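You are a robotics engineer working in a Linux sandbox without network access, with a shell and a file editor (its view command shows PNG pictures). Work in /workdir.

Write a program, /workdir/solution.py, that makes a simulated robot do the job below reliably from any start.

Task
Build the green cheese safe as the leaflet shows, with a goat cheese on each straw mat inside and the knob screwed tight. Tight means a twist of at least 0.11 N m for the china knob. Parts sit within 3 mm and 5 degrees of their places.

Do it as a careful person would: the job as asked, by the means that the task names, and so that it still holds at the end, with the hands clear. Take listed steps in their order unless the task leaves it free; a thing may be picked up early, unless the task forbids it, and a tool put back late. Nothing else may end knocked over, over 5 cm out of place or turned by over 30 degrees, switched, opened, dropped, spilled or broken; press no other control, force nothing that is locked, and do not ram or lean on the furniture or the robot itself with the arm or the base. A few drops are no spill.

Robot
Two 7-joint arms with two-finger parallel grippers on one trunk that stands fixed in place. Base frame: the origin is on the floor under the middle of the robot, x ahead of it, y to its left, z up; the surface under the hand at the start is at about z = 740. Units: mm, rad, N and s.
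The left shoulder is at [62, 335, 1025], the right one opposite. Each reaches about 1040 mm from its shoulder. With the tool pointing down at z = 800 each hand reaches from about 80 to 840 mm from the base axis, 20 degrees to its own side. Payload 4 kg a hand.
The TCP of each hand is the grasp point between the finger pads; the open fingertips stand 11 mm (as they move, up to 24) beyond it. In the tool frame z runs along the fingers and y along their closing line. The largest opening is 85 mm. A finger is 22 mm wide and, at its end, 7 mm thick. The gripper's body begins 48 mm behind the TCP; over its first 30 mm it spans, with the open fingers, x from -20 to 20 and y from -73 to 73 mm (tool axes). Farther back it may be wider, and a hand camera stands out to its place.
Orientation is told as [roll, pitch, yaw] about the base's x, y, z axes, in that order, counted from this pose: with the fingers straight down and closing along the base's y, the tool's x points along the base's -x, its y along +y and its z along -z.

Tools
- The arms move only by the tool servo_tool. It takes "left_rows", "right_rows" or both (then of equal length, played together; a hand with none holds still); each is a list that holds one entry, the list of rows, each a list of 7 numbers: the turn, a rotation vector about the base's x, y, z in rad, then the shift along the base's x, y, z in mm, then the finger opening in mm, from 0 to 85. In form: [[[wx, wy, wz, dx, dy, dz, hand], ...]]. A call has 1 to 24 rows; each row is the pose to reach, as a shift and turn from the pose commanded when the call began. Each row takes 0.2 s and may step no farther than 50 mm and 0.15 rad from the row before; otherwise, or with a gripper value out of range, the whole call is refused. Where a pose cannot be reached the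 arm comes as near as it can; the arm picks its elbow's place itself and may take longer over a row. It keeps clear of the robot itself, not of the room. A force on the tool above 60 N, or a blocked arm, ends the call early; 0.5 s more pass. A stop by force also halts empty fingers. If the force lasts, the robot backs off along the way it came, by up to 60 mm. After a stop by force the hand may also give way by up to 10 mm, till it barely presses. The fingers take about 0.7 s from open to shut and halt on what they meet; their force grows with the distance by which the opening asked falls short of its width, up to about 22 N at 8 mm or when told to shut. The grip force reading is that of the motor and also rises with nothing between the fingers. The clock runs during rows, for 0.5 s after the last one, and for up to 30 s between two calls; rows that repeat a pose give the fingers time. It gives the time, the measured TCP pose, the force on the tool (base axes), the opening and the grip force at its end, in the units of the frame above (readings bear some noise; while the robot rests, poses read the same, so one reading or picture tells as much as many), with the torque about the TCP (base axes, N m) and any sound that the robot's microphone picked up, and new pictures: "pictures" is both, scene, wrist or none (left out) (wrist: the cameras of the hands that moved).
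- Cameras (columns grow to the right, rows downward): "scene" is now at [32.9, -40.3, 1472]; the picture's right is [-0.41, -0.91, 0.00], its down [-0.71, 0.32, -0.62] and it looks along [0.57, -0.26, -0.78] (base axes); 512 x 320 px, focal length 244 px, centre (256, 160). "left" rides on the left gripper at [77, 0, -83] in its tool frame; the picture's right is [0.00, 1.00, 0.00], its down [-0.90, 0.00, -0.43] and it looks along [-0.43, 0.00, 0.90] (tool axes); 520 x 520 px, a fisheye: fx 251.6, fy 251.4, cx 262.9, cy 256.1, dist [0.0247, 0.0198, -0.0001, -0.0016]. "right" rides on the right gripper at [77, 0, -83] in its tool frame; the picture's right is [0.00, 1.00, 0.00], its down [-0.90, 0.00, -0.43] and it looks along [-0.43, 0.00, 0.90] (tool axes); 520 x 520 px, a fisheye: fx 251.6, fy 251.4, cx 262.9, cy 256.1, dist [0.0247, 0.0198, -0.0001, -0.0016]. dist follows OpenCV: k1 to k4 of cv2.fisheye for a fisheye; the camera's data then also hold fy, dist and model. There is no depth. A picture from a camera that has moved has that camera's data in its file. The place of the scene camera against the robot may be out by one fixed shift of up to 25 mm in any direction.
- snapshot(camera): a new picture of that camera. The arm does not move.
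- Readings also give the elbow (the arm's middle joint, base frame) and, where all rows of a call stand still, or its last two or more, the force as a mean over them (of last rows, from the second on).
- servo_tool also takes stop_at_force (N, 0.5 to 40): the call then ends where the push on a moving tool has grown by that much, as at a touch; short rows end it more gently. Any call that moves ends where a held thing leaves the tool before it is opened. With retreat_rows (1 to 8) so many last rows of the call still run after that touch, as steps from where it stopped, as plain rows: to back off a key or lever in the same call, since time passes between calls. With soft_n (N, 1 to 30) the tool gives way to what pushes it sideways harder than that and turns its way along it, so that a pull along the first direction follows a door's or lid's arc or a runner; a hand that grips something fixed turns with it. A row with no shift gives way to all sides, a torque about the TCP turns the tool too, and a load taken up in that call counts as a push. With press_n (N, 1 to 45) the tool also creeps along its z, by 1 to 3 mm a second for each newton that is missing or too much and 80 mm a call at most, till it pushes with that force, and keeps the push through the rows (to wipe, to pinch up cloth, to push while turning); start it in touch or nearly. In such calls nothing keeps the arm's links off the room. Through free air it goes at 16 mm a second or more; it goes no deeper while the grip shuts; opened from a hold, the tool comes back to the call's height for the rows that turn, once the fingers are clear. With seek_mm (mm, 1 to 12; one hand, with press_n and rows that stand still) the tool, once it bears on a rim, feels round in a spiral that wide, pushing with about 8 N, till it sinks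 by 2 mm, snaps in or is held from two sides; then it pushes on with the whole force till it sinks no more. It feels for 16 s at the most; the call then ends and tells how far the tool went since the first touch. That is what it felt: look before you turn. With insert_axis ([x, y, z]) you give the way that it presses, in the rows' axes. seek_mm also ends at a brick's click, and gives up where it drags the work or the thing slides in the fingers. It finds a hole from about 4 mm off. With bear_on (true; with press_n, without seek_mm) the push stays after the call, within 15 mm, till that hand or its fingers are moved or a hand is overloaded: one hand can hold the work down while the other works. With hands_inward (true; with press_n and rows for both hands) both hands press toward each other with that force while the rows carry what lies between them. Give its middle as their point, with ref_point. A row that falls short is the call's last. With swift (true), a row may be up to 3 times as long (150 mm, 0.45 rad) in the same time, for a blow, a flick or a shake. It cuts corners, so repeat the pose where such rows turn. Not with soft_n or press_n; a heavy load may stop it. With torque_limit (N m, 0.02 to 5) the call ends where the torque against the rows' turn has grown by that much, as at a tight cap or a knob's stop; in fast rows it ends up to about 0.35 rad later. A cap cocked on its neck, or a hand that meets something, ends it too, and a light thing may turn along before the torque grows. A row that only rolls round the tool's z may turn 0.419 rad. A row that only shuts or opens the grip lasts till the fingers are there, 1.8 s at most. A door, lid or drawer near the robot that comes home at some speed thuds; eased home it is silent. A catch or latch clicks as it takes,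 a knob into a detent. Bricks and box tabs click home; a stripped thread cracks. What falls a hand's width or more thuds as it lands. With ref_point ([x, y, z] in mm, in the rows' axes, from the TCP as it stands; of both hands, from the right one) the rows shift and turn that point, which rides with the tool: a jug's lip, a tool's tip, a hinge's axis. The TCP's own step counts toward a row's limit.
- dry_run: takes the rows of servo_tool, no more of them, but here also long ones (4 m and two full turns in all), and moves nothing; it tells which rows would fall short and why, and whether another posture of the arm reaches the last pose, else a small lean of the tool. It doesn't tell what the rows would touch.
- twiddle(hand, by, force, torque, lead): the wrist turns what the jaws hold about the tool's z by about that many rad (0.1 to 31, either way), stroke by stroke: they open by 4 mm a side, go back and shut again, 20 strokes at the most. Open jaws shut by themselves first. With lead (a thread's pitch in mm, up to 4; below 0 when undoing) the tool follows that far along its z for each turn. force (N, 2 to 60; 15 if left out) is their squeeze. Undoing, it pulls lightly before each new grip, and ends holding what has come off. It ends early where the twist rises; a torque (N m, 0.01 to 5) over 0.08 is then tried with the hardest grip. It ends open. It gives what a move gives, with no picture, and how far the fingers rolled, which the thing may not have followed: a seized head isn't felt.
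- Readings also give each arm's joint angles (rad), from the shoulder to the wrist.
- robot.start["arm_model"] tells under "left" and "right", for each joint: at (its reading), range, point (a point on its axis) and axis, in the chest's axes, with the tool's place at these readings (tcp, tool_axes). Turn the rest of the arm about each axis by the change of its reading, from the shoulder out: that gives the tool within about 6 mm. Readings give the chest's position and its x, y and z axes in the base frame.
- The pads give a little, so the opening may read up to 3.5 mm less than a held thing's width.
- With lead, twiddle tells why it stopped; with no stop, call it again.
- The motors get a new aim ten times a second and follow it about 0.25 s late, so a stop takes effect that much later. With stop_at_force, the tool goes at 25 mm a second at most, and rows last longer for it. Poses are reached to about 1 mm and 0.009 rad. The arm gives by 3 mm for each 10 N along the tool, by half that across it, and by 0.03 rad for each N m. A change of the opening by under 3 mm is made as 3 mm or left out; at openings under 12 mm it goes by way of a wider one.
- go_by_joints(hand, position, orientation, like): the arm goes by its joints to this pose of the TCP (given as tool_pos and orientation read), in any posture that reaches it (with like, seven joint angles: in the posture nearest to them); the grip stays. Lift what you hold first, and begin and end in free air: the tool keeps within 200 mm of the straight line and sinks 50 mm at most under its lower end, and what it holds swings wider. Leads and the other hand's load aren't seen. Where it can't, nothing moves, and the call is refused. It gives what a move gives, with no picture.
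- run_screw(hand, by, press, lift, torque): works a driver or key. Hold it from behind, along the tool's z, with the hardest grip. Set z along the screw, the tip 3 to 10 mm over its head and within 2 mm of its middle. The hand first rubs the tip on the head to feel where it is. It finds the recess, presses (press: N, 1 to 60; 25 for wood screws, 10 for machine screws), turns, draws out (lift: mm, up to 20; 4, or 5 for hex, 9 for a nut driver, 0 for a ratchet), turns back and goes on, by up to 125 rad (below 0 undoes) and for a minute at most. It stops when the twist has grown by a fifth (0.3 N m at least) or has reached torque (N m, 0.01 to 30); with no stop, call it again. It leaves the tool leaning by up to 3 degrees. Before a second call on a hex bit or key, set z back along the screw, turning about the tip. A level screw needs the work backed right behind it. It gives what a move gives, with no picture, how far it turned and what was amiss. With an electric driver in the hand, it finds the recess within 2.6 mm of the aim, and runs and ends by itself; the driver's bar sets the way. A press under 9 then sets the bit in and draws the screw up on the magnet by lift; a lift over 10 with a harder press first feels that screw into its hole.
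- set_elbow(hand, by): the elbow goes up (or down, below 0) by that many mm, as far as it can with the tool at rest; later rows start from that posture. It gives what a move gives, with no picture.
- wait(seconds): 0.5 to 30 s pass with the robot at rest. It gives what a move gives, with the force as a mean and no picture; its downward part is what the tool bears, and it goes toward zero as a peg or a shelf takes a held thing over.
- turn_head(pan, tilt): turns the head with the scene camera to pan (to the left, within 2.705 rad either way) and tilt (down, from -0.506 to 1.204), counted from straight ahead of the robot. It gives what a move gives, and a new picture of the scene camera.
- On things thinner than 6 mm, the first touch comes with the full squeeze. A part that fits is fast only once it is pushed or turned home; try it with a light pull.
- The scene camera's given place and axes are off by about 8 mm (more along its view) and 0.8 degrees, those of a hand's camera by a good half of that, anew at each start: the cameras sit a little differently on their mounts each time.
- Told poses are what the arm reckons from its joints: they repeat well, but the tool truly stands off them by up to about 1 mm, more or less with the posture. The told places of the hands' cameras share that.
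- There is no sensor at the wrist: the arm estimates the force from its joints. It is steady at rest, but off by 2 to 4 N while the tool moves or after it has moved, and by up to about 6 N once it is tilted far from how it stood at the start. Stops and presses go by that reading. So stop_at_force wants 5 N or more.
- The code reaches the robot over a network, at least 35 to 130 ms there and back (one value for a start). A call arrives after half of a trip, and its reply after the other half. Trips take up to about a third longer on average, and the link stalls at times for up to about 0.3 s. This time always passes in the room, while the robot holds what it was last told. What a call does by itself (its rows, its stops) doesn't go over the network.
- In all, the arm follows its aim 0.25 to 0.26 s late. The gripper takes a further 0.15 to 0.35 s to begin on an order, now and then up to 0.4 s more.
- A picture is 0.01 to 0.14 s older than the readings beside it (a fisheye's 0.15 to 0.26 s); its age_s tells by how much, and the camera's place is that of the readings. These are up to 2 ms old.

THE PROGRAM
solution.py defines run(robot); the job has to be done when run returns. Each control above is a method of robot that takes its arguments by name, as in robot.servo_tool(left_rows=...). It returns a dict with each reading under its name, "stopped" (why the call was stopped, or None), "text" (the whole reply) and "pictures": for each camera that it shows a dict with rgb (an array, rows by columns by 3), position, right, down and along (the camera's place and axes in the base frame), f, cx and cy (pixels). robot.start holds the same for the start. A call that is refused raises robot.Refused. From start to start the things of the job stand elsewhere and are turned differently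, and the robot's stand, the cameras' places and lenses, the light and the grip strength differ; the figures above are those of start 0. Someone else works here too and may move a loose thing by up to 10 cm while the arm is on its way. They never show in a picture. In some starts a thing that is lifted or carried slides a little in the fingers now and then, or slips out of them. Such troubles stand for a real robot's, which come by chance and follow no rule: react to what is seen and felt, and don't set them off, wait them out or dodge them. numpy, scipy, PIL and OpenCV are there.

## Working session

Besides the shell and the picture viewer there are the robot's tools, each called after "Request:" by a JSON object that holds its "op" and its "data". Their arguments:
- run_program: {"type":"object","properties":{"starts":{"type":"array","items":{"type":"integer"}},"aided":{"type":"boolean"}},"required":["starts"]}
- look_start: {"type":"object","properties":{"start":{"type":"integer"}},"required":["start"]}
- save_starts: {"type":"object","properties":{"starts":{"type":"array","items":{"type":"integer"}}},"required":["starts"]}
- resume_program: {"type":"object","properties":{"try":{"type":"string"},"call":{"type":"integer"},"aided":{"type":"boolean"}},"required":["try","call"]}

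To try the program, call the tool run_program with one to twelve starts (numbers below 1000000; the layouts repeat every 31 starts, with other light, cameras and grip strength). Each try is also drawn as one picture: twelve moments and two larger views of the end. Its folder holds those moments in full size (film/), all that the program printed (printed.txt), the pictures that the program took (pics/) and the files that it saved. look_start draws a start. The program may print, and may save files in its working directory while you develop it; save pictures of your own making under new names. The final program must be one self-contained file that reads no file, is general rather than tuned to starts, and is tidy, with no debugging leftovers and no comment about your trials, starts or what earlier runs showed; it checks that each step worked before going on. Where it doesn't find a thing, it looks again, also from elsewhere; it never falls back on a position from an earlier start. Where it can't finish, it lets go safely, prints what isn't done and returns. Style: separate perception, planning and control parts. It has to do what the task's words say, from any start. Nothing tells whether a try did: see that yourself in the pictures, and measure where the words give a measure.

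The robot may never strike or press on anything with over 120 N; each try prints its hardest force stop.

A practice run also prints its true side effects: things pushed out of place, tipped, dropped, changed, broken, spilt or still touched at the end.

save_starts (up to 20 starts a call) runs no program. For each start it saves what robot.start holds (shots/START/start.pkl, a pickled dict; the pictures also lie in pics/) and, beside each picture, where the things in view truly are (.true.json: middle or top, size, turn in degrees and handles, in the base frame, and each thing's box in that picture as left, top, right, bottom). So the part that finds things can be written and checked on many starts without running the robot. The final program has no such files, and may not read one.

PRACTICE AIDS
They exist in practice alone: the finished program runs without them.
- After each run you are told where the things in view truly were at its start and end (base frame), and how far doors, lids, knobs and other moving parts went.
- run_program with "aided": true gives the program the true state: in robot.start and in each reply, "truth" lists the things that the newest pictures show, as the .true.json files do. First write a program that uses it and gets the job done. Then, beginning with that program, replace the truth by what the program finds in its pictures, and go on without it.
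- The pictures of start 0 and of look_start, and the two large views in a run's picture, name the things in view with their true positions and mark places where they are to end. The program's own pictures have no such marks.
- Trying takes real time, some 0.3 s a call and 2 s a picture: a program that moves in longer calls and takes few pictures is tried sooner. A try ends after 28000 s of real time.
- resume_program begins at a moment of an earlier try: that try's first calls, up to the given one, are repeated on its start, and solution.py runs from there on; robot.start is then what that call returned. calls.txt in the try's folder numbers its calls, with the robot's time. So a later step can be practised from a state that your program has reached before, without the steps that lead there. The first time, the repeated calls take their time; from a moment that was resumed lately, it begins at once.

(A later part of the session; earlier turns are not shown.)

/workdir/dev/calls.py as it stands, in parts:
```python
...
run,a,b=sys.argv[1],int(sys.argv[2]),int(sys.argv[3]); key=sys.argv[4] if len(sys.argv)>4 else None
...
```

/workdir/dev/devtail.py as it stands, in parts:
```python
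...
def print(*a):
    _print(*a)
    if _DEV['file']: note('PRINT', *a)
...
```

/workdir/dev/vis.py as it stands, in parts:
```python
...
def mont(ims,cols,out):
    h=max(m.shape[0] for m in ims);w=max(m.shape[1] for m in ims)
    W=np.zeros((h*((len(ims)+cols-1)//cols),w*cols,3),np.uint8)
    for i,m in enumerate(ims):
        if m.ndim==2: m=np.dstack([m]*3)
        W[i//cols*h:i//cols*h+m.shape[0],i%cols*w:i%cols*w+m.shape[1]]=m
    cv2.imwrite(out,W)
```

```bash
cd /workdir; cat dev/devtail.py dev/calls.py dev/show.py; for s in 104 105 106; do echo == $s; tail -n 32 runs/015_start$s/notes.txt | cut -c1-260; done
```

```text
# ---- development wrapper ----
import pickle as _pk, time as _tm, traceback as _tb
_DEV = {"t": 0.0, "n": 0, "truth": [], "file": None}
_NAMES = {'floor':'cheese safe floor','roof':'cheese safe roof','cheese':'goat cheese','knob':'china knob','post':'grooved post','panel':'gauze panel','holder':'post holder','rack':'panel holder','leaflet':'cheese safe leaflet'}
_MID = {'floor':14,'roof':28.5,'cheese':16,'knob':17,'post':50,'panel':49.5,'holder':10,'rack':12,'leaflet':132}
def _fmt(a):
    if isinstance(a, Room): return ' '.join(_fmt(t) for t in a.things if not t.bearer)
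    if isinstance(a, Thing):
        if not a.known: return f'<{a.name} ?>'
        c = carry(a.pose, (96 * (a.name == 'leaflet'), 0, _MID[a.name])); s = '<%s %.0f,%.0f,%.0f' % (a.name, *c)
        T = [t for t in _DEV['truth'] if t['name'] == _NAMES[a.name]]
        if T:
            u = min(T, key=lambda u: np.linalg.norm(c - u['centre'])); per = {'post':360,'floor':180,'panel':180}.get(a.name, 90)
            s += ' err %.1f,%.1f,%.1f' % tuple(c - u['centre']) + ('' if a.name in ROUND else ' y%.0f' % wrap(np.degrees(yaw_of(a.pose)) - u['yaw'], per)) + ' t%d' % u['tilt']
        return s + '>'
    if isinstance(a, (float, np.floating)): return '%.3f' % a if abs(a) < .1 else '%.2f' % a if abs(a) < 10 else '%.1f' % a
    if isinstance(a, (np.ndarray, list, tuple)): return '[' + ' '.join(_fmt(x) for x in a) + ']'
    return str(a)
def note(*a):
    line = '%d %.0fs ' % (_DEV['n'], _DEV['t']) + ' '.join(_fmt(x) for x in a)
    if _DEV['file']: _DEV['file'].write(line + '\n'); _DEV['file'].flush()
    elif _DEV.get('echo'): print(line)
class _Recorder:
    def __init__(s, robot):
        s._r = robot; s.start = robot.start; s.Refused = robot.Refused; s._f = open('log.pk', 'wb'); s._keep('start', {}, robot.start)
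    def _keep(s, name, args, reply):
        _pk.dump((name, args, reply), s._f); s._f.flush()
    def __getattr__(s, name):
        def call(**args):
            _DEV['n'] += 1
            try: reply = getattr(s._r, name)(**args)
            except s.Refused as e:
                s._keep(name, args, str(e)); note('REFUSED', name, e); raise
            s._keep(name, args, dict(reply)); _DEV['t'] = reply.get('time_s', _DEV['t'])
            if reply.get('truth'): _DEV['truth'] = reply['truth']
            if 'sound' in reply.get('text', '') or 'heard' in reply.get('text', ''): note('SOUND', [l for l in reply['text'].split('\n') if 'sound' in l or 'heard' in l])
            return reply
        return call
_run = run
_print = print
def print(*a):
    _print(*a)
    if _DEV['file']: note('PRINT', *a)
def run(robot):
    _DEV['file'] = open('notes.txt', 'w')
    try: _run(_Recorder(robot))
    except Exception:
        note('CRASH', _tb.format_exc()); raise
    finally: _print('time', _DEV['t'], 'calls', _DEV['n'], 'cpu', round(_tm.process_time()))
from rp import records
import sys,numpy as np
run,a,b=sys.argv[1],int(sys.argv[2]),int(sys.argv[3]); key=sys.argv[4] if len(sys.argv)>4 else None
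for i,(n,args,r) in enumerate(records(run)):
    if i<a or i>b or isinstance(r,str) or n=='dry_run': continue
    hs=[k[:-5] for k in args if k.endswith('_rows')] or [args.get('hand','right')]
    for h in hs:
        rows=args.get(h+'_rows',[[[0]*7]])[0]
        s='%d %.0fs %s n%d d%s aim%.0f pos%s rpy%s w%.1f g%.1f F%s'%(i,r['time_s'],h[0],len(rows),np.round(rows[-1][3:6]).astype(int).tolist(),rows[-1][6],r[h+'_tool_pos'],np.degrees(r[h+'_orientation']).round().astype(int).tolist(),r[h+'_gripper_width'],r[h+'_finger_force'],r[h+'_contact_force'])
        if key and r.get('pictures') and r.get('truth'):
            T=[t for t in r['truth'] if key in t['name'] and 'holder' not in t['name']]
            if T: t=min(T,key=lambda t:np.linalg.norm(np.subtract(t['centre'],r[h+'_tool_pos']))); s+=' T%s y%d t%d'%(t['centre'],t['yaw'],t['tilt'])
        print(s.replace(', ',','),(r['stopped'] or '')[8:60].replace('(right hand)','').replace('(left hand)',''))
from pv import *
from rp import records
ims=[]
for spec in sys.argv[1:]:
    run,ns=spec.split(':'); ns=[int(x) for x in ns.split(',')]
    for i,(n,a,r) in enumerate(records(run)):
        if i in ns:
            for h,p in r['pictures'].items():
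                x0,y0,x1,y1=[int(x) for x in os.environ.get('B','60,60,460,460').split(',')]
                ims.append(label(p['rgb'][y0:y1,x0:x1,::-1][::-1,::-1].copy(),'%s #%d'%(run[4:],i),int(os.environ.get('S',480))))
mont(ims,int(os.environ.get('C',4)),'/workdir/v/a.png')
== 104
172 357s dry right 4 ok
174 361s held knob [[0.96 20] [0.99 1]] [0.52 0.40 -1.61 0.003]
175 362s held knob [[0.96 20] [0.99 1]] [0.52 0.40 -1.62 -0.000]
175 362s PRINT Hitch: the knob does not show where it should
179 374s update floor [0.69 520 [0.077 0.45 -0.001]]
179 374s update rack [0.80 274 [0.19 0.34 -0.000]]
179 374s update holder [0.53 229 [11.1 -1.28 0.001]]
179 374s update leaflet [0.92 215 [0.23 -0.95 0.000]]
179 374s survey [] <floor 522,46,754 err 0.9,1.2,0.0 y1 t0> <rack 511,-200,752 err 0.6,-0.1,0.0 y0 t0> <holder 681,-256,750 err 10.4,-1.9,0.0 y-1 t0> <leaflet 843,29,872 err 3.6,-1.1,-1.0 y0 t0>
182 381s dry right 4 ok
184 385s held knob [[0.90 20] [0.69 2]] [0.35 0.43 -1.28 0.002]
185 386s held knob [[0.92 20] [0.69 2]] [0.42 0.42 -1.25 0.002]
185 386s PRINT Hitch: the knob does not show where it should
189 399s update floor [0.70 517 [0.31 0.052 -0.001]]
189 399s update rack [0.81 274 [0.008 0.069 0.000]]
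189 399s update holder [0.52 228 [0.30 0.39 -0.001]]
189 399s update leaflet [0.93 215 [0.046 0.16 -0.002]]
189 399s survey [] <floor 522,46,754 err 1.2,1.2,0.0 y0 t0> <rack 511,-200,752 err 0.6,-0.1,0.0 y0 t0> <holder 682,-255,750 err 10.7,-1.5,0.0 y-1 t0> <leaflet 843,29,872 err 3.7,-1.1,-1.0 y-0 t0>
192 406s dry right 4 ok
194 410s held knob [[0.88 19] [0.68 2]] [0.52 0.67 -1.64 0.002]
195 411s held knob [[0.90 19] [0.68 2]] [0.52 0.69 -1.65 0.002]
195 411s PRINT Hitch: the knob does not show where it should
199 423s update floor [0.71 529 [-0.11 -0.10 0.000]]
199 423s update rack [0.83 275 [0.12 -0.13 -0.000]]
199 423s update holder [0.54 230 [0.20 -0.47 0.001]]
199 423s update leaflet [0.91 223 [0.092 0.40 -0.001]]
199 423s survey [] <floor 522,46,754 err 1.1,1.1,0.0 y0 t0> <rack 511,-200,752 err 0.7,-0.2,0.0 y0 t0> <holder 682,-256,750 err 10.9,-2.0,0.0 y-1 t0> <leaflet 843,29,872 err 3.7,-0.8,-1.0 y-0 t0>
202 430s dry right 4 ok
204 434s held knob [[0.92 19] [0.66 2]] [0.77 0.74 -1.61 0.003]
205 435s held knob [[0.92 19] [0.62 2]] [0.67 0.78 -1.60 0.003]
205 435s PRINT Hitch: the knob does not show where it should
211 449s PRINT Not done: screw the knob tight.
== 105
188 413s survey [] <floor 576,-102,754 err 1.3,-0.2,0.0 y-1 t0> <rack 582,-330,752 err 0.5,0.4,0.0 y0 t0> <holder 697,-343,750 err 0.3,0.0,0.0 y0 t0> <leaflet 872,-109,872 err 4.0,0.1,-1.0 y0 t0> <knob 640,24,757 err 1.6,-0.5,0.0 t0>
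190 416s dry right 9 ok
190 416s move knob right 6.44 0.000 [576.2 -102.0 913.2]
191 421s sight knob 0.77 26 [-1.33 0.88 -0.10]
191 421s located <knob 638,24,757 err 0.3,0.4,0.0 t0>
192 424s stopped stopped in row 9 (right hand): the force on the tool changed by as much as 
192 424s PRINT Hitch: the fingers met something on their way to the knob
195 432s update floor [0.66 1203 [-0.033 0.18 -0.002]]
195 432s update rack [0.65 283 [0.020 0.060 -0.000]]
195 432s update holder [0.56 214 [0.074 -0.055 -0.003]]
195 432s update leaflet [0.78 338 [0.26 0.057 -0.001]]
195 432s update knob [0.81 88 [1.61 -0.51]]
195 432s survey [] <floor 576,-102,754 err 1.3,-0.1,0.0 y-1 t0> <rack 583,-330,752 err 0.5,0.5,0.0 y0 t0> <holder 697,-343,750 err 0.4,-0.0,0.0 y0 t0> <leaflet 872,-109,872 err 4.2,0.1,-1.0 y0 t0> <knob 640,24,757 err 1.9,-0.1,0.0 t0>
197 436s dry right 9 ok
197 436s move knob right 6.44 0.000 [576.2 -101.8 913.2]
198 440s sight knob 0.77 26 [-1.63 0.45 -0.090]
198 440s located <knob 638,24,757 err 0.2,0.3,0.0 t0>
199 443s stopped stopped in row 9 (right hand): the force on the tool changed by as much as 
199 443s PRINT Hitch: the fingers met something on their way to the knob
202 451s update floor [0.66 1205 [-0.018 0.049 0.000]]
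202 451s update rack [0.65 288 [-0.038 0.048 0.000]]
202 451s update holder [0.57 218 [0.046 0.086 0.001]]
202 451s update leaflet [0.78 344 [-0.085 0.11 -0.000]]
202 451s update knob [0.83 88 [1.58 -0.60]]
202 451s survey [] <floor 576,-102,754 err 1.3,-0.0,0.0 y-1 t0> <rack 582,-329,752 err 0.5,0.5,0.0 y0 t0> <holder 697,-343,750 err 0.4,0.0,0.0 y0 t0> <leaflet 872,-109,872 err 4.1,0.2,-1.0 y0 t0> <knob 640,24,757 err 1.8,-0.3,0.0 t0>
204 455s dry right 9 ok
204 455s move knob right 6.44 0.000 [576.2 -101.8 913.2]
205 460s sight knob 0.75 26 [-1.60 0.70 -0.085]
205 460s located <knob 638,24,757 err 0.2,0.4,0.0 t0>
206 462s stopped stopped in row 9 (right hand): the force on the tool changed by as much as 
206 462s PRINT Hitch: the fingers met something on their way to the knob
207 466s PRINT Not done: screw the knob tight.
== 106
175 370s update leaflet [0.66 251 [-0.13 -0.041 0.000]]
175 370s survey [] <floor 512,-21,754 err 0.2,-0.3,0.0 y-0 t0> <rack 461,-252,752 err 0.4,-0.8,0.0 y-0 t0> <holder 628,-259,750 err 0.6,-0.9,0.0 y0 t0> <leaflet 784,-20,872 err 2.5,-1.7,-1.0 y0 t0>
178 378s dry right 4 ok
180 382s held knob [[0.87 21] [0.86 6]] [0.29 -0.59 -1.28 0.002]
181 383s held knob [[0.88 21] [0.87 6]] [0.33 -0.63 -1.35 0.003]
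181 383s PRINT Hitch: the knob does not show where it should
185 395s update floor [0.74 497 [-0.18 -0.087 -0.000]]
185 395s update rack [0.89 236 [-0.20 -0.089 -0.001]]
185 395s update holder [0.55 246 [-0.16 -0.15 -0.001]]
185 395s update leaflet [0.65 251 [-0.078 -0.100 -0.001]]
185 395s survey [] <floor 512,-21,754 err 0.0,-0.4,0.0 y-0 t0> <rack 461,-252,752 err 0.2,-0.9,0.0 y-0 t0> <holder 627,-259,750 err 0.5,-1.1,0.0 y0 t0> <leaflet 783,-20,872 err 2.4,-1.8,-1.0 y0 t0>
188 402s dry right 4 ok
190 406s held knob [[0.86 21] [0.81 7]] [0.48 -0.54 -1.56 0.004]
191 407s held knob [[0.87 21] [0.70 7]] [0.46 -0.86 -1.52 0.003]
191 407s PRINT Hitch: the knob does not show where it should
195 420s update floor [0.75 498 [0.084 0.024 -0.001]]
195 420s update rack [0.88 236 [0.059 -0.070 0.001]]
195 420s update holder [0.55 246 [0.060 -0.008 0.001]]
195 420s update leaflet [0.66 250 [-0.13 0.010 0.001]]
195 420s survey [] <floor 512,-21,754 err 0.1,-0.4,0.0 y-0 t0> <rack 461,-252,752 err 0.2,-0.9,0.0 y-0 t0> <holder 628,-259,750 err 0.5,-1.1,0.0 y0 t0> <leaflet 783,-20,872 err 2.3,-1.7,-1.0 y0 t0>
198 427s dry right 4 ok
200 431s held knob [[0.85 21] [0.79 7]] [0.061 -0.059 -1.00 0.005]
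201 432s held knob [[0.86 21] [0.90 7]] [0.48 -0.87 -1.31 0.004]
201 432s sight floor 0.91 125 [-0.11 -0.98 -0.30 0.000 -0.000 0.002]
201 432s sight floor 0.76 332 [0.70 0.81 -0.51 -0.000 -0.001 0.001]
201 432s adjusted 0.96 [0.84 0.53 -0.32 0.007] [[0.51 0.49 0.45] [-0.79 0.38 -1.01]] <knob 513,-20,958 err 1.4,-0.5,-2.1 t1> <floor 512,-21,754 err 0.5,-0.5,0.0 y-0 t0>
201 432s insert knob [0.72 0.60 28.1] [-0.008 0.005 0.003] [-0.10 -2.20 -2.00]
203 438s stopped stopped in row 15 (left hand): the force on the tool changed by as much as 
204 439s held knob [[0.94 21] [0.80 7]] [-0.67 -0.32 -0.47 -0.003]
205 440s held knob [[0.94 21] [0.85 7]] [0.28 -0.040 0.43 0.003]
205 440s PRINT Hitch: the knob does not show where it should
211 455s PRINT Not done: screw the knob tight.
```

```bash
cd /workdir; for s in 102 107 108; do echo == $s; tail -n 28 runs/015_start$s/notes.txt | cut -c1-260; done; cat dev/pv.py dev/t23.py dev/rp.py
```

```text
== 102
184 388s insert knob [-0.55 0.49 27.8] [-0.001 0.010 0.001] [-0.70 2.30 0.80]
186 394s stopped stopped in row 17 (left hand): the force on the tool changed by as much as 
187 395s held knob [[0.80 20] [0.77 9]] [-0.22 0.13 -0.72 -0.002]
187 395s sight floor 0.89 127 [-0.28 -0.15 -0.18 -0.000 -0.001 0.000]
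187 395s sight floor 0.78 305 [0.52 -0.49 -0.89 0.001 0.001 0.001]
187 395s adjusted 0.97 [-0.12 -0.23 0.82 0.017] [[-0.36 0.44 0.39] [0.24 -0.62 -0.77]] <knob 529,-92,937 err -1.3,0.5,-0.2 t0> <floor 529,-92,754 err 0.0,1.4,0.0 y0 t0>
187 395s insert knob [-0.60 -0.096 6.97] [-0.007 0.009 0.001] [-0.70 0.90 1.70]
188 457s twiddle None 12.5 5 [528.1 -92.8 952.0] 3.13 48.0
189 459s sight floor 0.88 169 [-1.51 -0.92 -0.39 0.000 -0.001 -0.008]
189 459s settle knob 0.90 30 [0.090 0.16 -0.37]
189 459s knob [0.13 0.13 49.6] <knob 528,-92,934 err -1.2,0.7,-0.6 t0>
191 521s twiddle None 12.5 5 [527.0 -92.1 949.4] 3.13 48.0
192 522s sight floor 0.90 173 [-0.68 0.88 -0.19 -0.001 -0.001 0.003]
192 522s settle knob 0.95 30 [0.082 0.16 -0.20]
192 522s knob [0.13 0.13 47.4] <knob 527,-91,932 err -0.9,0.6,-0.8 t0>
194 585s twiddle None 12.5 5 [527.7 -92.8 945.9] 3.13 48.0
195 586s sight floor 0.89 176 [0.86 -0.59 -0.039 -0.000 -0.001 -0.008]
195 586s settle knob 0.96 30 [0.080 0.13 -0.12]
195 586s knob [0.11 0.10 45.3] <knob 528,-92,930 err -1.1,1.0,-0.9 t0>
197 599s twiddle the twist at the wrist rose to the torque asked for 0.035 2 [528.1 -92.2 945.5] 3.14 48.0
198 601s sight floor 0.90 160 [0.032 0.43 0.017 -0.001 -0.001 -0.000]
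198 601s settle knob 0.95 30 [0.14 0.19 -0.12]
198 601s knob [0.18 0.14 45.2] <knob 528,-92,930 err 0.0,0.5,-1.0 t0>
200 614s twiddle the twist at the wrist rose to the torque asked for 0.035 2 [527.9 -92.3 945.5] 3.14 48.0
201 615s sight floor 0.90 155 [-0.054 0.44 0.12 -0.001 -0.001 -0.066]
201 615s settle knob 0.97 30 [0.14 0.11 -0.050]
201 615s knob [0.16 0.075 45.1] <knob 528,-91,930 err -1.0,0.8,-1.1 t0>
204 622s PRINT The cheese safe is built and its knob is tight.
== 107
72 162s adjusted 0.94 [0.46 -0.21 -0.86 -0.001 0.008 -0.001] [[-0.24 0.013 -0.17] [-0.31 -0.24 0.056]] <post 664,15,820 err -1.3,0.5,2.4 y-1 t0> <floor 577,-25,754 err 0.4,0.2,0.0 y0 t0>
72 162s insert post [-0.83 -0.39 2.49] [-0.010 -0.043 -0.000] [0.000 -0.80 2.90]
74 165s held post [[0.74 34] [0.91 21]] [0.57 0.62 -0.32 -0.000 0.004 0.000]
74 165s sight floor 0.77 81 [-1.38 -0.20 -0.38 0.000 0.001 0.010]
74 165s sight floor 0.78 213 [0.73 0.93 -0.023 0.000 -0.000 0.001]
74 165s adjusted 0.96 [-0.11 -0.28 -0.63 0.000 0.006 -0.001] [[-0.23 -0.32 -0.21] [-0.18 -0.55 -0.22]] <post 665,15,820 err -0.8,0.0,2.4 y-1 t2> <floor 577,-25,754 err -0.1,0.2,0.0 y1 t0>
74 165s insert post [-1.96 -0.18 2.42] [-0.004 -0.018 -0.009] [0.40 -0.30 7.90]
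74 165s CAUGHT post 1
76 168s held post [[0.90 34] [0.82 23]] [-1.54 0.38 -3.29 -0.000 -0.034 0.000]
76 168s sight floor 0.75 91 [0.084 -0.19 -0.014 0.000 0.001 -0.006]
76 168s sight floor 0.78 220 [0.99 1.15 0.054 -0.000 -0.000 -0.003]
76 168s adjusted 0.99 [-0.64 -0.31 0.55 -0.001 0.000 -0.001] [[-0.32 0.15 -0.15] [-0.40 -0.37 0.055]] <post 665,15,836 err -0.7,-0.4,-0.7 y-1 t2> <floor 577,-25,754 err 0.0,0.2,0.0 y0 t0>
76 168s insert post [0.47 0.032 18.3] [0.009 0.024 -0.004] [1.60 -0.40 -1.00]
79 174s held post [[0.76 34] [0.91 21]] [2.79 -0.052 2.06 0.000 0.042 -0.000]
79 174s sight floor 0.72 83 [-0.078 0.087 -0.25 -0.000 0.001 0.000]
79 174s sight floor 0.79 213 [0.93 1.00 0.063 0.000 -0.000 0.000]
79 174s adjusted 0.96 [0.13 -0.26 -0.25 -0.000 0.006 -0.001] [[-0.19 0.045 -0.31] [-0.20 -0.31 0.086]] <post 664,16,820 err -1.5,0.5,1.7 y-1 t1> <floor 577,-25,754 err 0.1,0.3,0.0 y0 t0>
79 174s insert post [-1.06 -0.030 1.76] [-0.015 -0.042 0.001] [0.30 0.10 2.60]
82 178s sight floor 0.80 259 [0.94 0.74 -0.11 -0.000 -0.000 -0.001]
82 178s settle post 0.89 39 [0.029 -0.082 -0.39 -0.001]
82 178s located <post 666,16,818 err 0.6,0.7,-0.4 y-1 t0>
82 178s built True [-0.056 0.066 -0.39] <post 666,16,818 err 0.6,0.7,-0.4 y-1 t0>
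82 178s PRINT Hitch: no grip takes a post to its place
82 178s PRINT Hitch: the right hand has no free way
82 178s PRINT Hitch: the right hand has no free way
82 178s PRINT Hitch: the right hand has no free way
83 191s PRINT Hitch: the right hand has no free way
83 191s PRINT Not done: stand the posts in the floor; slide the panels between the posts; set the roof on the posts; screw the knob tight.
== 108
203 451s insert knob [-0.068 -0.36 29.1] [0.005 0.001 0.001] [0.10 0.40 -1.40]
205 456s stopped stopped in row 16 (right hand): the force on the tool changed by as much as
206 457s held knob [[0.93 20] [0.91 14]] [-0.009 -0.11 -1.12 -0.001]
206 457s sight floor 0.91 131 [0.049 0.53 -0.64 -0.000 -0.000 -0.001]
206 457s sight floor 0.71 269 [0.57 -0.29 -0.63 -0.001 0.001 0.001]
206 457s adjusted 0.97 [0.17 0.18 0.64 0.016] [[0.12 0.48 0.19] [0.40 -0.11 -0.49]] <knob 627,-144,937 err 1.2,0.1,-0.2 t0> <floor 627,-144,754 err 2.1,-1.3,0.0 y0 t0>
206 457s insert knob [-0.50 -0.030 6.79] [0.013 0.006 0.001] [-1.10 -0.90 0.30]
207 509s twiddle None 12.5 5 [625.6 -144.2 951.2] 3.14 48.0
208 510s sight floor 0.88 169 [-1.40 0.83 -0.27 0.002 0.000 -0.009]
208 510s settle knob 0.95 30 [-0.082 0.12 -0.31]
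208 510s knob [-0.096 0.11 49.5] <knob 626,-143,934 err -0.3,0.8,-0.5 t0>
210 573s twiddle None 12.5 6 [625.4 -144.6 949.8] 3.13 48.0
211 574s sight floor 0.87 170 [0.23 -0.66 -0.035 0.001 -0.000 0.002]
211 574s settle knob 0.95 30 [-0.11 0.071 -0.18]
211 574s knob [-0.11 0.057 47.3] <knob 626,-144,932 err -0.0,0.1,-0.7 t0>
213 637s twiddle None 12.5 6 [625.0 -141.9 947.5] 3.13 48.0
214 639s sight floor 0.89 171 [-0.39 1.36 0.17 0.001 -0.000 -0.004]
214 639s settle knob 0.97 30 [-0.035 0.027 -0.005]
214 639s knob [-0.038 0.022 45.3] <knob 626,-143,930 err 0.6,0.4,-0.7 t0>
216 652s twiddle the twist at the wrist rose to the torque asked for 0.035 2 [625.4 -142.5 946.1] 3.14 48.0
217 653s sight floor 0.87 171 [-0.052 -0.33 0.012 0.000 -0.001 0.016]
217 653s settle knob 0.95 30 [-0.035 -0.008 0.027]
217 653s knob [-0.033 -0.012 45.3] <knob 626,-143,930 err 0.6,0.1,-0.7 t0>
219 667s twiddle the twist at the wrist rose to the torque asked for 0.035 2 [625.9 -143.3 946.6] 3.14 48.0
220 668s sight floor 0.88 167 [0.26 0.22 -0.077 0.000 -0.000 -0.013]
220 668s settle knob 0.94 30 [-0.040 0.11 -0.15]
220 668s knob [-0.054 0.10 45.2] <knob 626,-143,930 err -0.2,0.4,-0.8 t0>
224 679s PRINT The cheese safe is built and its knob is tight.
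import sys,pickle,glob,json,os
sys.path.insert(0,'/workdir/dev')
note=lambda *a:None
for f in sorted(glob.glob('/workdir/src/*.py')): exec(compile(open(f).read(),f,'exec'))
from vis import mont
from reach import things
np.set_printoptions(precision=2,suppress=True,linewidth=170)
D=np.radians
CAM=frame((77,0,-83),Rotation.from_matrix(np.array([[0,1,0],[-.9026,0,-.4305],[-.4305,0,.9026]]).T).as_matrix())
def toolof(r,h): return frame(r[h+'_tool_pos'],Rotation.from_euler('xyz',r[h+'_orientation']).as_matrix()@TOOL_DOWN)
def mkview(r,h,mount):
    p=r['pictures'][h]; blocks=[carry(toolof(r,k),b) for k in('left','right') for b in gripper_blocks(r[k+'_gripper_width'])]
    v=View(p,blocks,mount); v.raw=p['rgb']; v.tool=toolof(r,h); return v
def pk(f,mount,opening=None):
    r=pickle.load(open(f,'rb')); return mkview(r,list(r['pictures'])[0],mount,opening)
def overlay(v,items,sc=2,box=None,others=Shape(),mask=True,pad=15):
    im=cv2.resize(v.raw[:,:,::-1],None,fx=sc,fy=sc,interpolation=cv2.INTER_CUBIC); P=[]
    if mask:
        cs,_=cv2.findContours(cv2.resize(v.clear,None,fx=sc,fy=sc,interpolation=cv2.INTER_NEAREST),cv2.RETR_LIST,cv2.CHAIN_APPROX_NONE); cv2.drawContours(im,cs,-1,(255,120,0),1)
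    for shape,pose in items:
        runs,cr=visible_runs(v,shape,pose,others)
        if not len(runs): continue
        a=v.project(carry(pose,runs[:,MIDDLE]-runs[:,SPAN]*.6)); b=v.project(carry(pose,runs[:,MIDDLE]+runs[:,SPAN]*.6)); P.append(a)
        for p,q,c in zip(a,b,cr): cv2.line(im,tuple((((p+.5)*sc-.5)*16).astype(int)),tuple((((q+.5)*sc-.5)*16).astype(int)),(255,0,0) if c else (255,0,255),1,cv2.LINE_AA,4)
    if isinstance(box,str) and P:
        P=np.vstack(P); box=np.clip(np.r_[P.min(0)-pad,P.max(0)+pad],0,520).astype(int)
    if box is not None and not isinstance(box,str): im=im[int(box[1]*sc):int(box[3]*sc),int(box[0]*sc):int(box[2]*sc)]
    return im[::-1,::-1].copy()
def rectv(v,o,u,w,half,res=6,grid=5):
    hx,hy=half; a=np.arange(-hx*res,hx*res+1)/res; b=np.arange(-hy*res,hy*res+1)/res; A,B=np.meshgrid(a,b)
    X=np.array(o,float)+A[...,None]*np.array(u)+B[...,None]*np.array(w)
    im=cv2.remap(v.raw,v.project(X).astype(np.float32),None,cv2.INTER_CUBIC)[:,:,::-1].copy()
    for x in range(-(int(hx)//grid)*grid,int(hx)+1,grid):
        for y in range(-(int(hy)//grid)*grid,int(hy)+1,grid): cv2.circle(im,(int((x+hx)*res),int((y+hy)*res)),1,(255,0,255) if x and y else (0,0,255),-1)
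    return im
def load(s,run='009'):
    L=pickle.load(open(f'/workdir/runs/{run}_start{s}/log.pkl','rb')); return L
def truths(L):
    T={}
    for tag,r in L:
        if tag.startswith('p_'): break
        for t in r.get('truth',[]): T[(t['name'],tuple(t['centre']))]=t
    G={}
    for (n,c),t in T.items(): G.setdefault(n,[]).append(t)
    return G
def tp(t,z=740): return flat(*t['centre'][:2],z,D(t['yaw']))
STARTS=(51,41,61,36,58,45,38,42,55,34)
def fits(*runs):
    return [e for r in runs for d in sorted(glob.glob(f'/workdir/runs/{r}')) if os.path.exists(d+'/fits.pk') for e in pickle.load(open(d+'/fits.pk','rb'))]
def scene(e,key='state'):
    R=Room()
    for t,(n,b,p,built) in zip(R.things,e[key]):
        t.place,t.built=p,built; t.bearer=None if b is None else R.things[b] if isinstance(b,int) else Body(b[1],None,b[2])
    return R,R.things[e['thing']],([mkview(e['reply'],h,m) for h,m in zip(e['hands'],e['mounts'])] if 'hands' in e else [mkview(e['reply'],e['hand'],e['mount'])])
def label(im,s,size=400):
    k=size/max(im.shape[:2]); im=cv2.resize(im,None,fx=k,fy=k,interpolation=cv2.INTER_AREA)
    for i,l in enumerate(s.split('\n')): cv2.putText(im,l,(4,14+15*i),0,.45,(0,0,0),3); cv2.putText(im,l,(4,14+15*i),0,.45,(0,255,255),1)
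    return im
def matchpic(v,shape,pose,others,sc=3,pad=25):
    im=overlay(v,[],sc=sc)[::-1,::-1].copy(); m=Match(v,shape,pose,others,2)
    if not len(m.points): return im[::-1,::-1].copy()
    P=v.project(carry(pose,m.points)); good=m.weight*np.exp(-.5*m.misses(pose)**2)
    for p,g,o in zip(P,good,m.outline): cv2.circle(im,tuple(((p+.5)*sc-.5).round().astype(int)),3 if o else 2,((0,200,0) if g>.6 else (0,220,255) if g>.3 else (0,0,255)) if o else (255,0,0),-1)
    b=np.clip(np.r_[P.min(0)-pad,P.max(0)+pad],0,520).astype(int)*sc
    return im[b[1]:b[3],b[0]:b[2]][::-1,::-1].copy()

def upright(im,v,p):
    a,b=v.project([p,p+30*UP]); d=-(b-a); ang=np.degrees(np.arctan2(d[0],-d[1])); h,w=im.shape[:2]
    return cv2.warpAffine(im,cv2.getRotationMatrix2D((w/2,h/2),ang,1),(w,h),flags=cv2.INTER_CUBIC)
from pv import *
ims=[]; key=os.environ.get('K','after')
for spec in sys.argv[1:]:
    run,ns=spec.split(':'); ns=[int(x) for x in ns.split(',')]
    for e in fits(run):
        if e['n'] in ns and e['kind']=='sight_held':
            R,t,V=scene(e,key)
            for v in V:
                c=v.project(carry(t.pose,(0,0,50 if t.name in('post','panel') else 20))); r=int(os.environ.get('R',95)) if v is V[1] else 130
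                box=np.clip(np.r_[c-r,c+r],0,520).astype(int)
                for items in ([[(t.shape,t.pose)]]+([[]] if 'RAW' in os.environ else [])):
                    im=overlay(v,items,sc=3,box=box,others=R.around(t),mask=bool(items))
                    ims.append(label(im,'%s #%d'%(run[4:],e['n']),int(os.environ.get('S',450))))
mont(ims,4,'/workdir/v/a.png')
"""Replays a run with its own solution.py; collects every near look (kind, views, state)."""
import sys,pickle,os,types,io,contextlib
import numpy as np
def records(run):
    with open(f'/workdir/runs/{run}/log.pk','rb') as f:
        while True:
            try: yield pickle.load(f)
            except EOFError: return
class End(BaseException): pass
class Fake:
    class Refused(Exception): pass
    def __init__(s,run,g): s.it=records(run); s.start=next(s.it)[2]; s.g=g; s.last=s.start
    def __getattr__(s,name):
        def call(**a):
            try: n,args,r=next(s.it)
            except StopIteration: raise End()
            assert n==name,(n,name)
            s.g['_DEV']['n']+=1
            if isinstance(r,str): raise s.Refused(r)
            s.g['_DEV']['t']=r.get('time_s',0)
            if r.get('truth'): s.g['_DEV']['truth']=r['truth']
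            s.last=r; return r
        return call
def collect(run):
    g={'__name__':'sol'}; exec(compile(open(f'/workdir/runs/{run}/solution.py').read(),'sol','exec'),g); out=[]; fk=Fake(run,g); R=g['Room']
    def state(room): return [(t.name,None if t.bearer is None else room.things.index(t.bearer) if t.bearer in room.things else ('hand',t.bearer.name,t.bearer.pose.copy()),None if t.place is None else t.place.copy(),t.built) for t in room.things]
    def wrapm(name):
        f=getattr(R,name)
        def w(self,thing,views,*a,**k):
            V=views if isinstance(views,list) else [views]
            hands=[[h for h in('left','right') if h in fk.last.get('pictures',{}) and np.allclose(fk.last['pictures'][h]['position'],v.told[:3,3])][0] for v in V]
            e=dict(kind=name,run=run,n=g['_DEV']['n'],thing=self.things.index(thing),name=thing.name,state=state(self),args=a,hands=hands,mounts=[v.mount.copy() for v in V],reply=fk.last)
            r=f(self,thing,views,*a,**k); e['result']=getattr(r,'name',r); e['after']=state(self); out.append(e); return r
        setattr(R,name,w)
    for m in('sight','settle','sight_held'): wrapm(m)
    try:
        with contextlib.redirect_stdout(io.StringIO()): g['_run'](fk)
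    except End: pass
    except Exception as e: print('replay ended',repr(e))
    pickle.dump(out,open(f'/workdir/runs/{run}/fits.pk','wb')); return out
if __name__=='__main__':
    for r in sys.argv[1:]: print(r,len(collect(r)),flush=True)
```

```bash
cd /workdir/dev; python3 rp.py 015_start104 015_start106 015_start102 015_start108 015_start109; RAW=1 R=70 python3 t23.py 015_start104:174 015_start106:180 015_start108:206; python3 calls.py 015_start105 176 193 knob; grep -n "move knob\|relay" ../runs/015_start10[58]/notes.txt; python3 calls.py 015_start108 186 200 knob; python3 calls.py 015_start107 79 83
```

```text
015_start104 72
015_start106 74
015_start102 83
015_start108 81
015_start109 74
177 382s r n19 d[220,464,-223] aim52 pos[639.8,24.1,816.4] rpy[0,0,-90] w51.2 g0.0 F[-0.6,-2.0,0.7] T[638.0,24.0,757.0] y78 t0 
178 385s r n11 d[-1,1,-44] aim52 pos[639.2,24.9,796.2] rpy[0,0,-90] w51.2 g0.1 F[-0.9,-1.7,1.1] in row 9 : the force on the tool changed
179 389s l n17 d[80,-110,-30] aim85 pos[499.7,330.5,1009.7] rpy[0,0,9] w85.1 g0.1 F[-0.5,1.2,-0.2] T[638.0,24.0,757.0] y78 t0 
179 389s r n17 d[-139,-355,214] aim85 pos[499.3,-330.2,1010.1] rpy[0,0,-9] w85.1 g0.1 F[-0.7,-2.8,0.2] T[638.0,24.0,757.0] y78 t0 
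180 391s l n7 d[80,-30,-25] aim85 pos[579.7,299.3,986.0] rpy[0,-17,8] w85.1 g0.1 F[0.9,-0.9,-1.1] T[638.0,24.0,757.0] y78 t0 
180 391s r n7 d[81,30,-25] aim85 pos[579.9,-299.8,985.0] rpy[0,-17,-9] w85.1 g0.1 F[0.2,-1.2,-0.1] T[638.0,24.0,757.0] y78 t0 
181 394s l n9 d[-40,-174,4] aim85 pos[540.4,125.3,989.9] rpy[0,0,0] w85.1 g0.1 F[0.0,0.1,-1.5] T[638.0,24.0,757.0] y78 t0 
181 394s r n9 d[-40,175,5] aim85 pos[539.4,-125.1,989.9] rpy[0,0,0] w85.1 g0.1 F[-0.9,-1.4,-0.7] T[638.0,24.0,757.0] y78 t0 
182 397s l n10 d[-120,315,50] aim85 pos[419.7,440.7,1039.6] rpy[0,0,23] w85.1 g0.0 F[0.1,0.5,-0.7] 
184 402s r n18 d[100,148,-173] aim52 pos[639.7,23.9,816.8] rpy[0,0,-90] w52.5 g0.2 F[0.8,-1.9,1.0] T[638.0,24.0,757.0] y78 t0 
185 404s r n11 d[-1,1,-45] aim52 pos[638.9,24.6,796.1] rpy[0,-1,-90] w52.5 g0.0 F[-0.6,-0.6,1.7] in row 9 : the force on the tool changed
186 408s l n17 d[80,-110,-29] aim85 pos[500.0,330.4,1010.0] rpy[0,0,8] w85.1 g0.0 F[1.5,0.2,0.2] T[638.0,24.0,757.0] y78 t0 
186 408s r n17 d[-139,-355,214] aim85 pos[499.5,-330.3,1010.0] rpy[0,1,-8] w85.1 g0.2 F[0.3,-1.0,1.1] T[638.0,24.0,757.0] y78 t0 
187 410s l n7 d[80,-30,-25] aim85 pos[579.2,299.4,985.5] rpy[0,-17,9] w85.1 g0.1 F[1.2,-1.4,-1.5] T[638.0,24.0,757.0] y78 t0 
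187 410s r n7 d[80,30,-25] aim85 pos[580.1,-299.8,985.0] rpy[0,-17,-9] w85.1 g0.1 F[0.9,-1.6,0.3] T[638.0,24.0,757.0] y78 t0 
188 413s l n9 d[-39,-174,4] aim85 pos[540.8,125.1,989.7] rpy[0,0,0] w85.1 g0.1 F[-0.5,0.1,0.3] T[638.0,24.0,757.0] y78 t0 
188 413s r n9 d[-40,175,5] aim85 pos[540.3,-125.8,989.8] rpy[0,0,0] w85.1 g0.0 F[0.5,-1.4,1.3] T[638.0,24.0,757.0] y78 t0 
189 416s l n10 d[-121,315,50] aim85 pos[419.4,440.1,1039.9] rpy[0,0,23] w85.1 g0.1 F[1.4,0.4,0.2] 
191 421s r n18 d[99,149,-173] aim52 pos[639.1,23.2,817.1] rpy[0,0,-90] w52.5 g0.1 F[-0.6,-2.1,1.5] T[638.0,24.0,757.0] y78 t0 
192 424s r n11 d[-1,1,-45] aim52 pos[638.8,25.7,795.8] rpy[1,-1,-90] w52.5 g0.1 F[-1.2,-0.9,0.6] in row 9 : the force on the tool changed
193 428s l n17 d[80,-110,-30] aim85 pos[499.9,329.9,1009.9] rpy[0,0,9] w85.1 g0.0 F[0.5,1.3,-0.8] T[638.0,24.0,757.0] y78 t0 
193 428s r n17 d[-139,-356,214] aim85 pos[499.7,-330.8,1010.2] rpy[0,0,-8] w85.1 g0.0 F[-0.5,-0.9,2.4] T[638.0,24.0,757.0] y78 t0 
../runs/015_start105/notes.txt:242:163 347s relay [639.9 24.2 740.0]
../runs/015_start105/notes.txt:249:176 378s move knob right 6.28 0.000 [577.4 -103.1 913.2]
../runs/015_start105/notes.txt:261:183 397s move knob right 6.44 0.000 [576.2 -102.1 913.2]
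../runs/015_start105/notes.txt:273:190 416s move knob right 6.44 0.000 [576.2 -102.0 913.2]
../runs/015_start105/notes.txt:285:197 436s move knob right 6.44 0.000 [576.2 -101.8 913.2]
../runs/015_start105/notes.txt:297:204 455s move knob right 6.44 0.000 [576.2 -101.8 913.2]
../runs/015_start108/notes.txt:231:160 342s relay [702.7 -13.8 740.0]
../runs/015_start108/notes.txt:238:173 378s move knob right 9.16 0.000 [627.6 -144.8 913.0]
../runs/015_start108/notes.txt:250:182 401s relay [627.7 11.1 740.0]
../runs/015_start108/notes.txt:257:195 432s move knob right 1.00 0.000 [626.2 -143.5 913.0]
186 416s l n1 d[0,0,0] aim0 pos[703.8,-13.9,772.9] rpy[0,-10,-75] w32.8 g31.7 F[-1.0,-1.1,-0.4] 
187 417s l n4 d[0,0,22] aim0 pos[703.9,-13.8,794.6] rpy[0,-10,-75] w32.8 g32.2 F[0.9,-0.3,-1.1] 
188 419s l n5 d[-76,25,8] aim0 pos[627.5,11.7,802.4] rpy[0,-10,-75] w32.8 g32.0 F[-0.5,-0.7,1.1] 
189 420s l n7 d[0,0,-29] aim0 pos[628.0,11.0,772.9] rpy[0,-10,-75] w32.8 g32.0 F[0.3,0.3,-0.1] 
190 422s l n1 d[0,0,0] aim52 pos[628.0,11.0,773.0] rpy[0,-10,-75] w51.9 g0.1 F[0.3,0.4,0.3] 
191 423s l n3 d[0,0,45] aim52 pos[628.4,11.3,818.8] rpy[0,-10,-75] w51.9 g0.0 F[-0.9,-0.5,-0.9] 
192 424s l n2 d[0,0,0] aim52 pos[628.3,11.3,818.3] rpy[0,-10,-75] w51.9 g0.0 F[-1.2,-0.6,-1.3] T[628.0,11.0,757.0] y-3 t0 
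193 429s l n22 d[-120,247,112] aim52 pos[508.0,258.8,930.6] rpy[0,-4,134] w51.9 g0.1 F[-0.3,0.5,0.1] 
194 432s l n15 d[-88,181,109] aim52 pos[419.6,439.3,1040.0] rpy[0,0,23] w51.9 g0.0 F[0.1,-0.5,-0.4] 
196 437s r n19 d[209,451,-224] aim52 pos[629.4,10.7,816.7] rpy[0,0,-75] w51.9 g0.1 F[-0.8,0.5,-1.4] T[628.0,11.0,757.0] y-3 t0 
197 440s r n11 d[-1,0,-45] aim52 pos[627.8,10.6,771.3] rpy[0,0,-75] w51.9 g0.0 F[0.3,0.3,0.5] 
198 442s r n1 d[0,0,0] aim0 pos[628.0,10.6,772.0] rpy[0,0,-75] w32.8 g31.8 F[0.3,0.3,0.7] 
199 443s r n4 d[0,0,22] aim0 pos[628.5,11.0,794.1] rpy[0,0,-75] w32.8 g31.8 F[-1.7,0.6,-3.4] 
200 446s r n13 d[-3,-155,181] aim0 pos[625.3,-144.9,975.1] rpy[0,0,-67] w32.8 g31.5 F[-0.3,0.8,-1.4] 
79 174s r n2 d[0,0,0] aim0 pos[665.8,14.9,852.3] rpy[1,-2,160] w26.1 g25.6 F[0.3,0.1,2.6] 
79 174s l n2 d[0,0,0] aim14 pos[511.9,238.1,980.1] rpy[-32,12,9] w13.9 g0.1 F[1.7,-0.7,-0.4] 
80 175s r n1 d[0,0,0] aim38 pos[665.7,14.9,850.3] rpy[1,-2,160] w38.3 g0.1 F[0.1,0.4,0.6] 
81 177s r n4 d[0,0,62] aim38 pos[665.4,15.8,912.2] rpy[1,-2,160] w38.3 g0.0 F[-0.1,-0.4,0.1] 
82 178s l n2 d[0,0,0] aim14 pos[511.9,238.1,980.0] rpy[-32,12,9] w13.9 g0.1 F[1.8,-0.9,-0.5] 
82 178s r n2 d[0,0,0] aim38 pos[665.4,15.7,912.7] rpy[1,-2,160] w38.3 g0.2 F[0.0,-0.3,0.2] 
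83 191s l n8 d[-92,202,60] aim14 pos[419.4,440.2,1040.0] rpy[0,0,23] w13.9 g0.1 F[3.2,-1.4,-1.1] 
```

View /workdir/v/a.png

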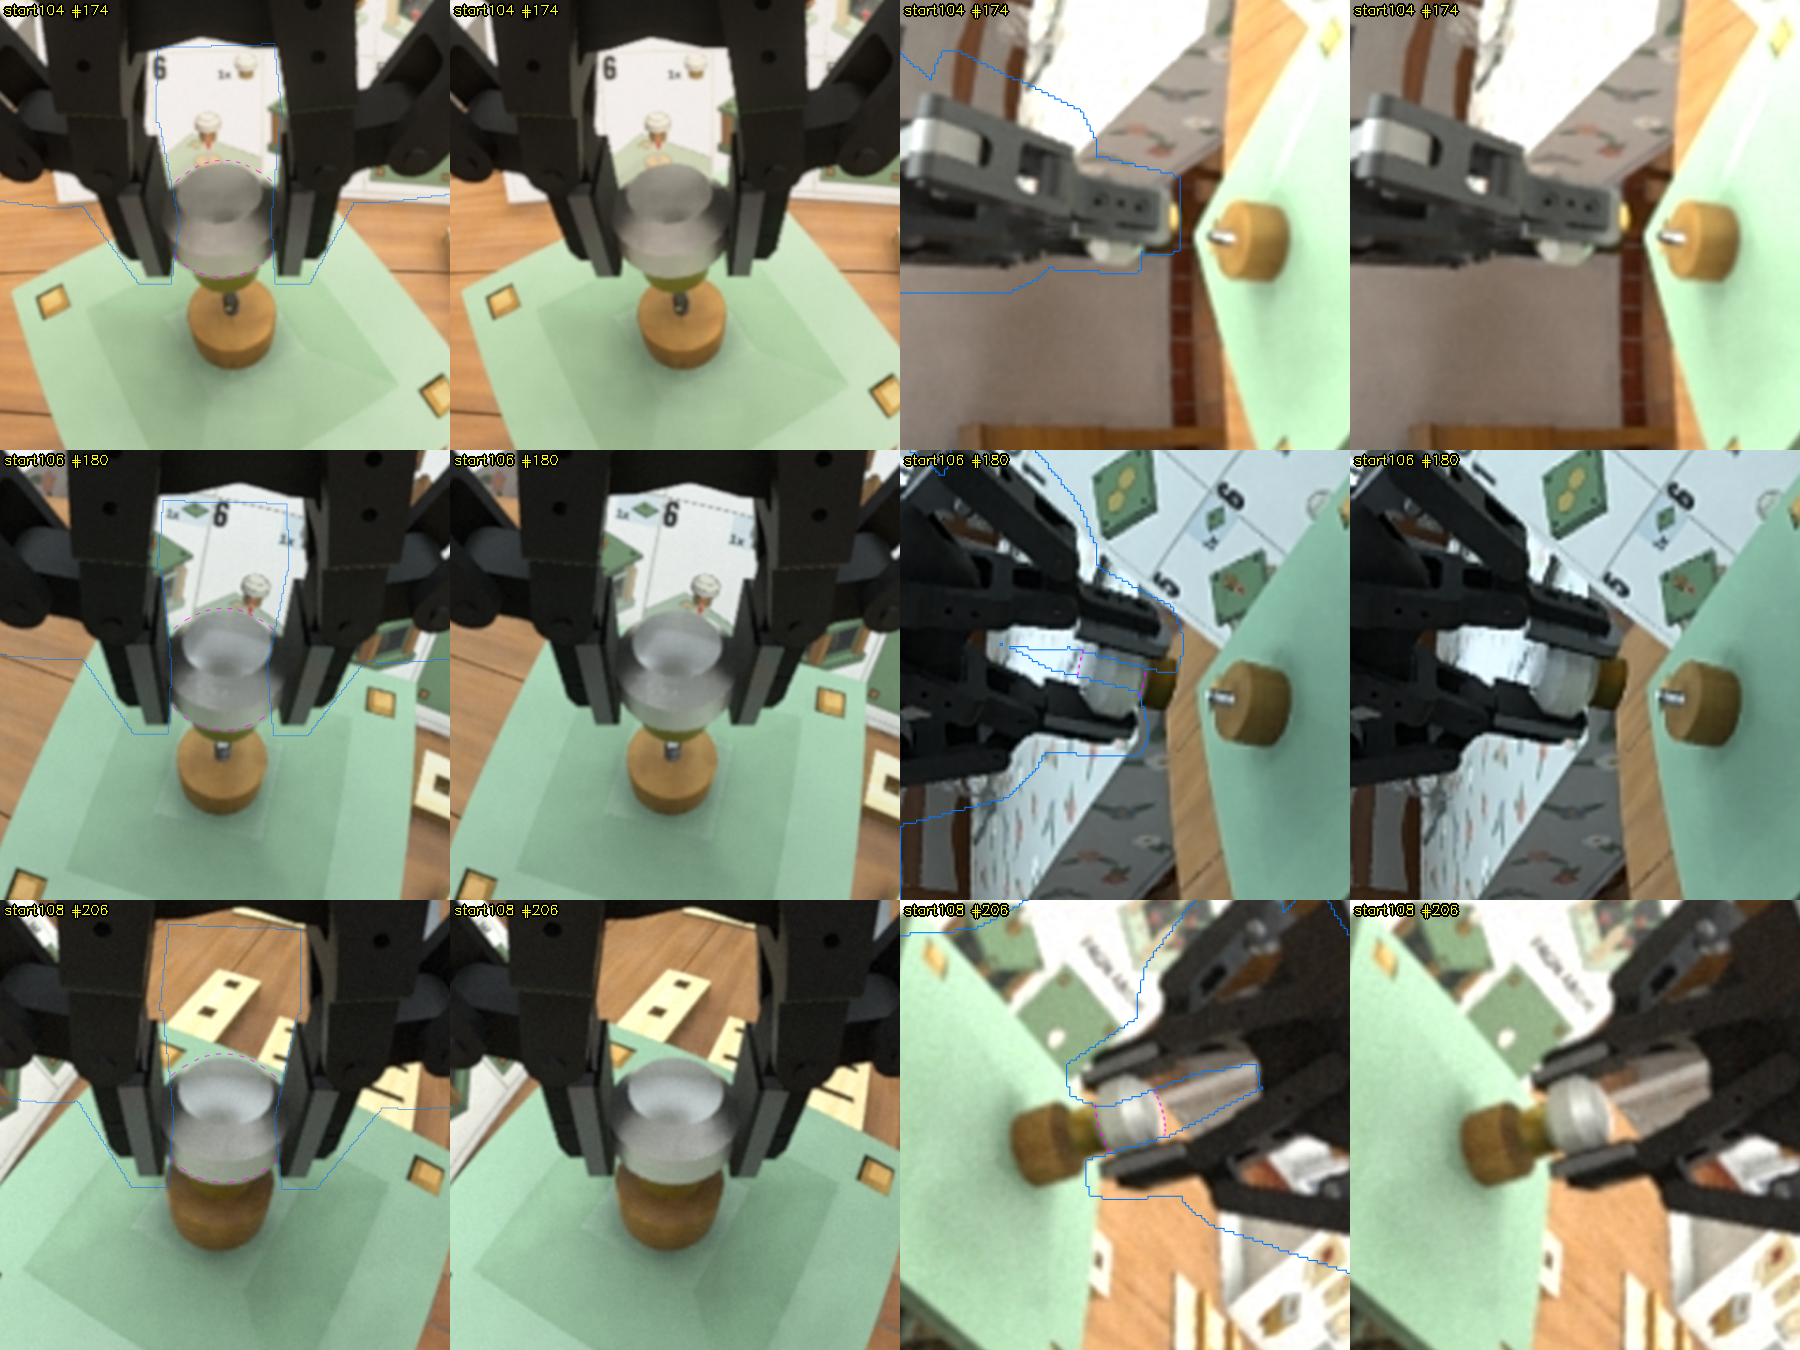

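```bash
cd /workdir/dev; python3 calls.py 015_start108 173 177 knob; ls ../runs/015_start105/film; python3 - <<'E'
import cv2,glob
f=sorted(glob.glob('/workdir/runs/015_start105/film/*'))
print(f)
from vis import mont
ims=[cv2.imread(x) for x in f[-5:]]
print([i.shape for i in ims])
mont(ims,3,'/workdir/v/a.png')
E
```

```text
174 384s r n22 d[275,425,-165] aim52 pos[695.8,-15.2,876.6] rpy[0,0,-114] w51.2 g0.0 F[0.2,0.4,-1.3] 
175 385s r n4 d[8,1,-60] aim52 pos[703.2,-14.6,815.8] rpy[0,0,-120] w51.2 g0.0 F[0.2,-0.3,-1.0] T[702.0,-14.0,757.0] y-3 t0 
176 387s r n11 d[0,1,-44] aim52 pos[703.2,-13.8,797.0] rpy[0,0,-120] w51.2 g0.1 F[-1.4,2.0,0.1] in row 9 : the force on the tool changed
177 392s l n22 d[81,-110,-30] aim85 pos[500.0,329.5,1009.9] rpy[0,0,9] w85.3 g0.1 F[-0.2,0.0,-0.7] 
177 392s r n22 d[-203,-316,213] aim85 pos[499.6,-329.8,1009.6] rpy[0,0,-8] w85.3 g0.0 F[-0.5,1.2,-1.9] 
00_0s.png
01_31s.png
02_57s.png
03_76s.png
04_99s.png
05_127s.png
06_163s.png
07_204s.png
08_255s.png
09_308s.png
10_382s.png
11_466s.png
['/workdir/runs/015_start105/film/00_0s.png', '/workdir/runs/015_start105/film/01_31s.png', '/workdir/runs/015_start105/film/02_57s.png', '/workdir/runs/015_start105/film/03_76s.png', '/workdir/runs/015_start105/film/04_99s.png', '/workdir/runs/015_start105/film/05_127s.png', '/workdir/runs/015_start105/film/06_163s.png', '/workdir/runs/015_start105/film/07_204s.png', '/workdir/runs/015_start105/film/08_255s.png', '/workdir/runs/015_start105/film/09_308s.png', '/workdir/runs/015_start105/film/10_382s.png', '/workdir/runs/015_start105/film/11_466s.png']
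[(400, 640, 3), (400, 640, 3), (400, 640, 3), (400, 640, 3), (400, 640, 3)]
```

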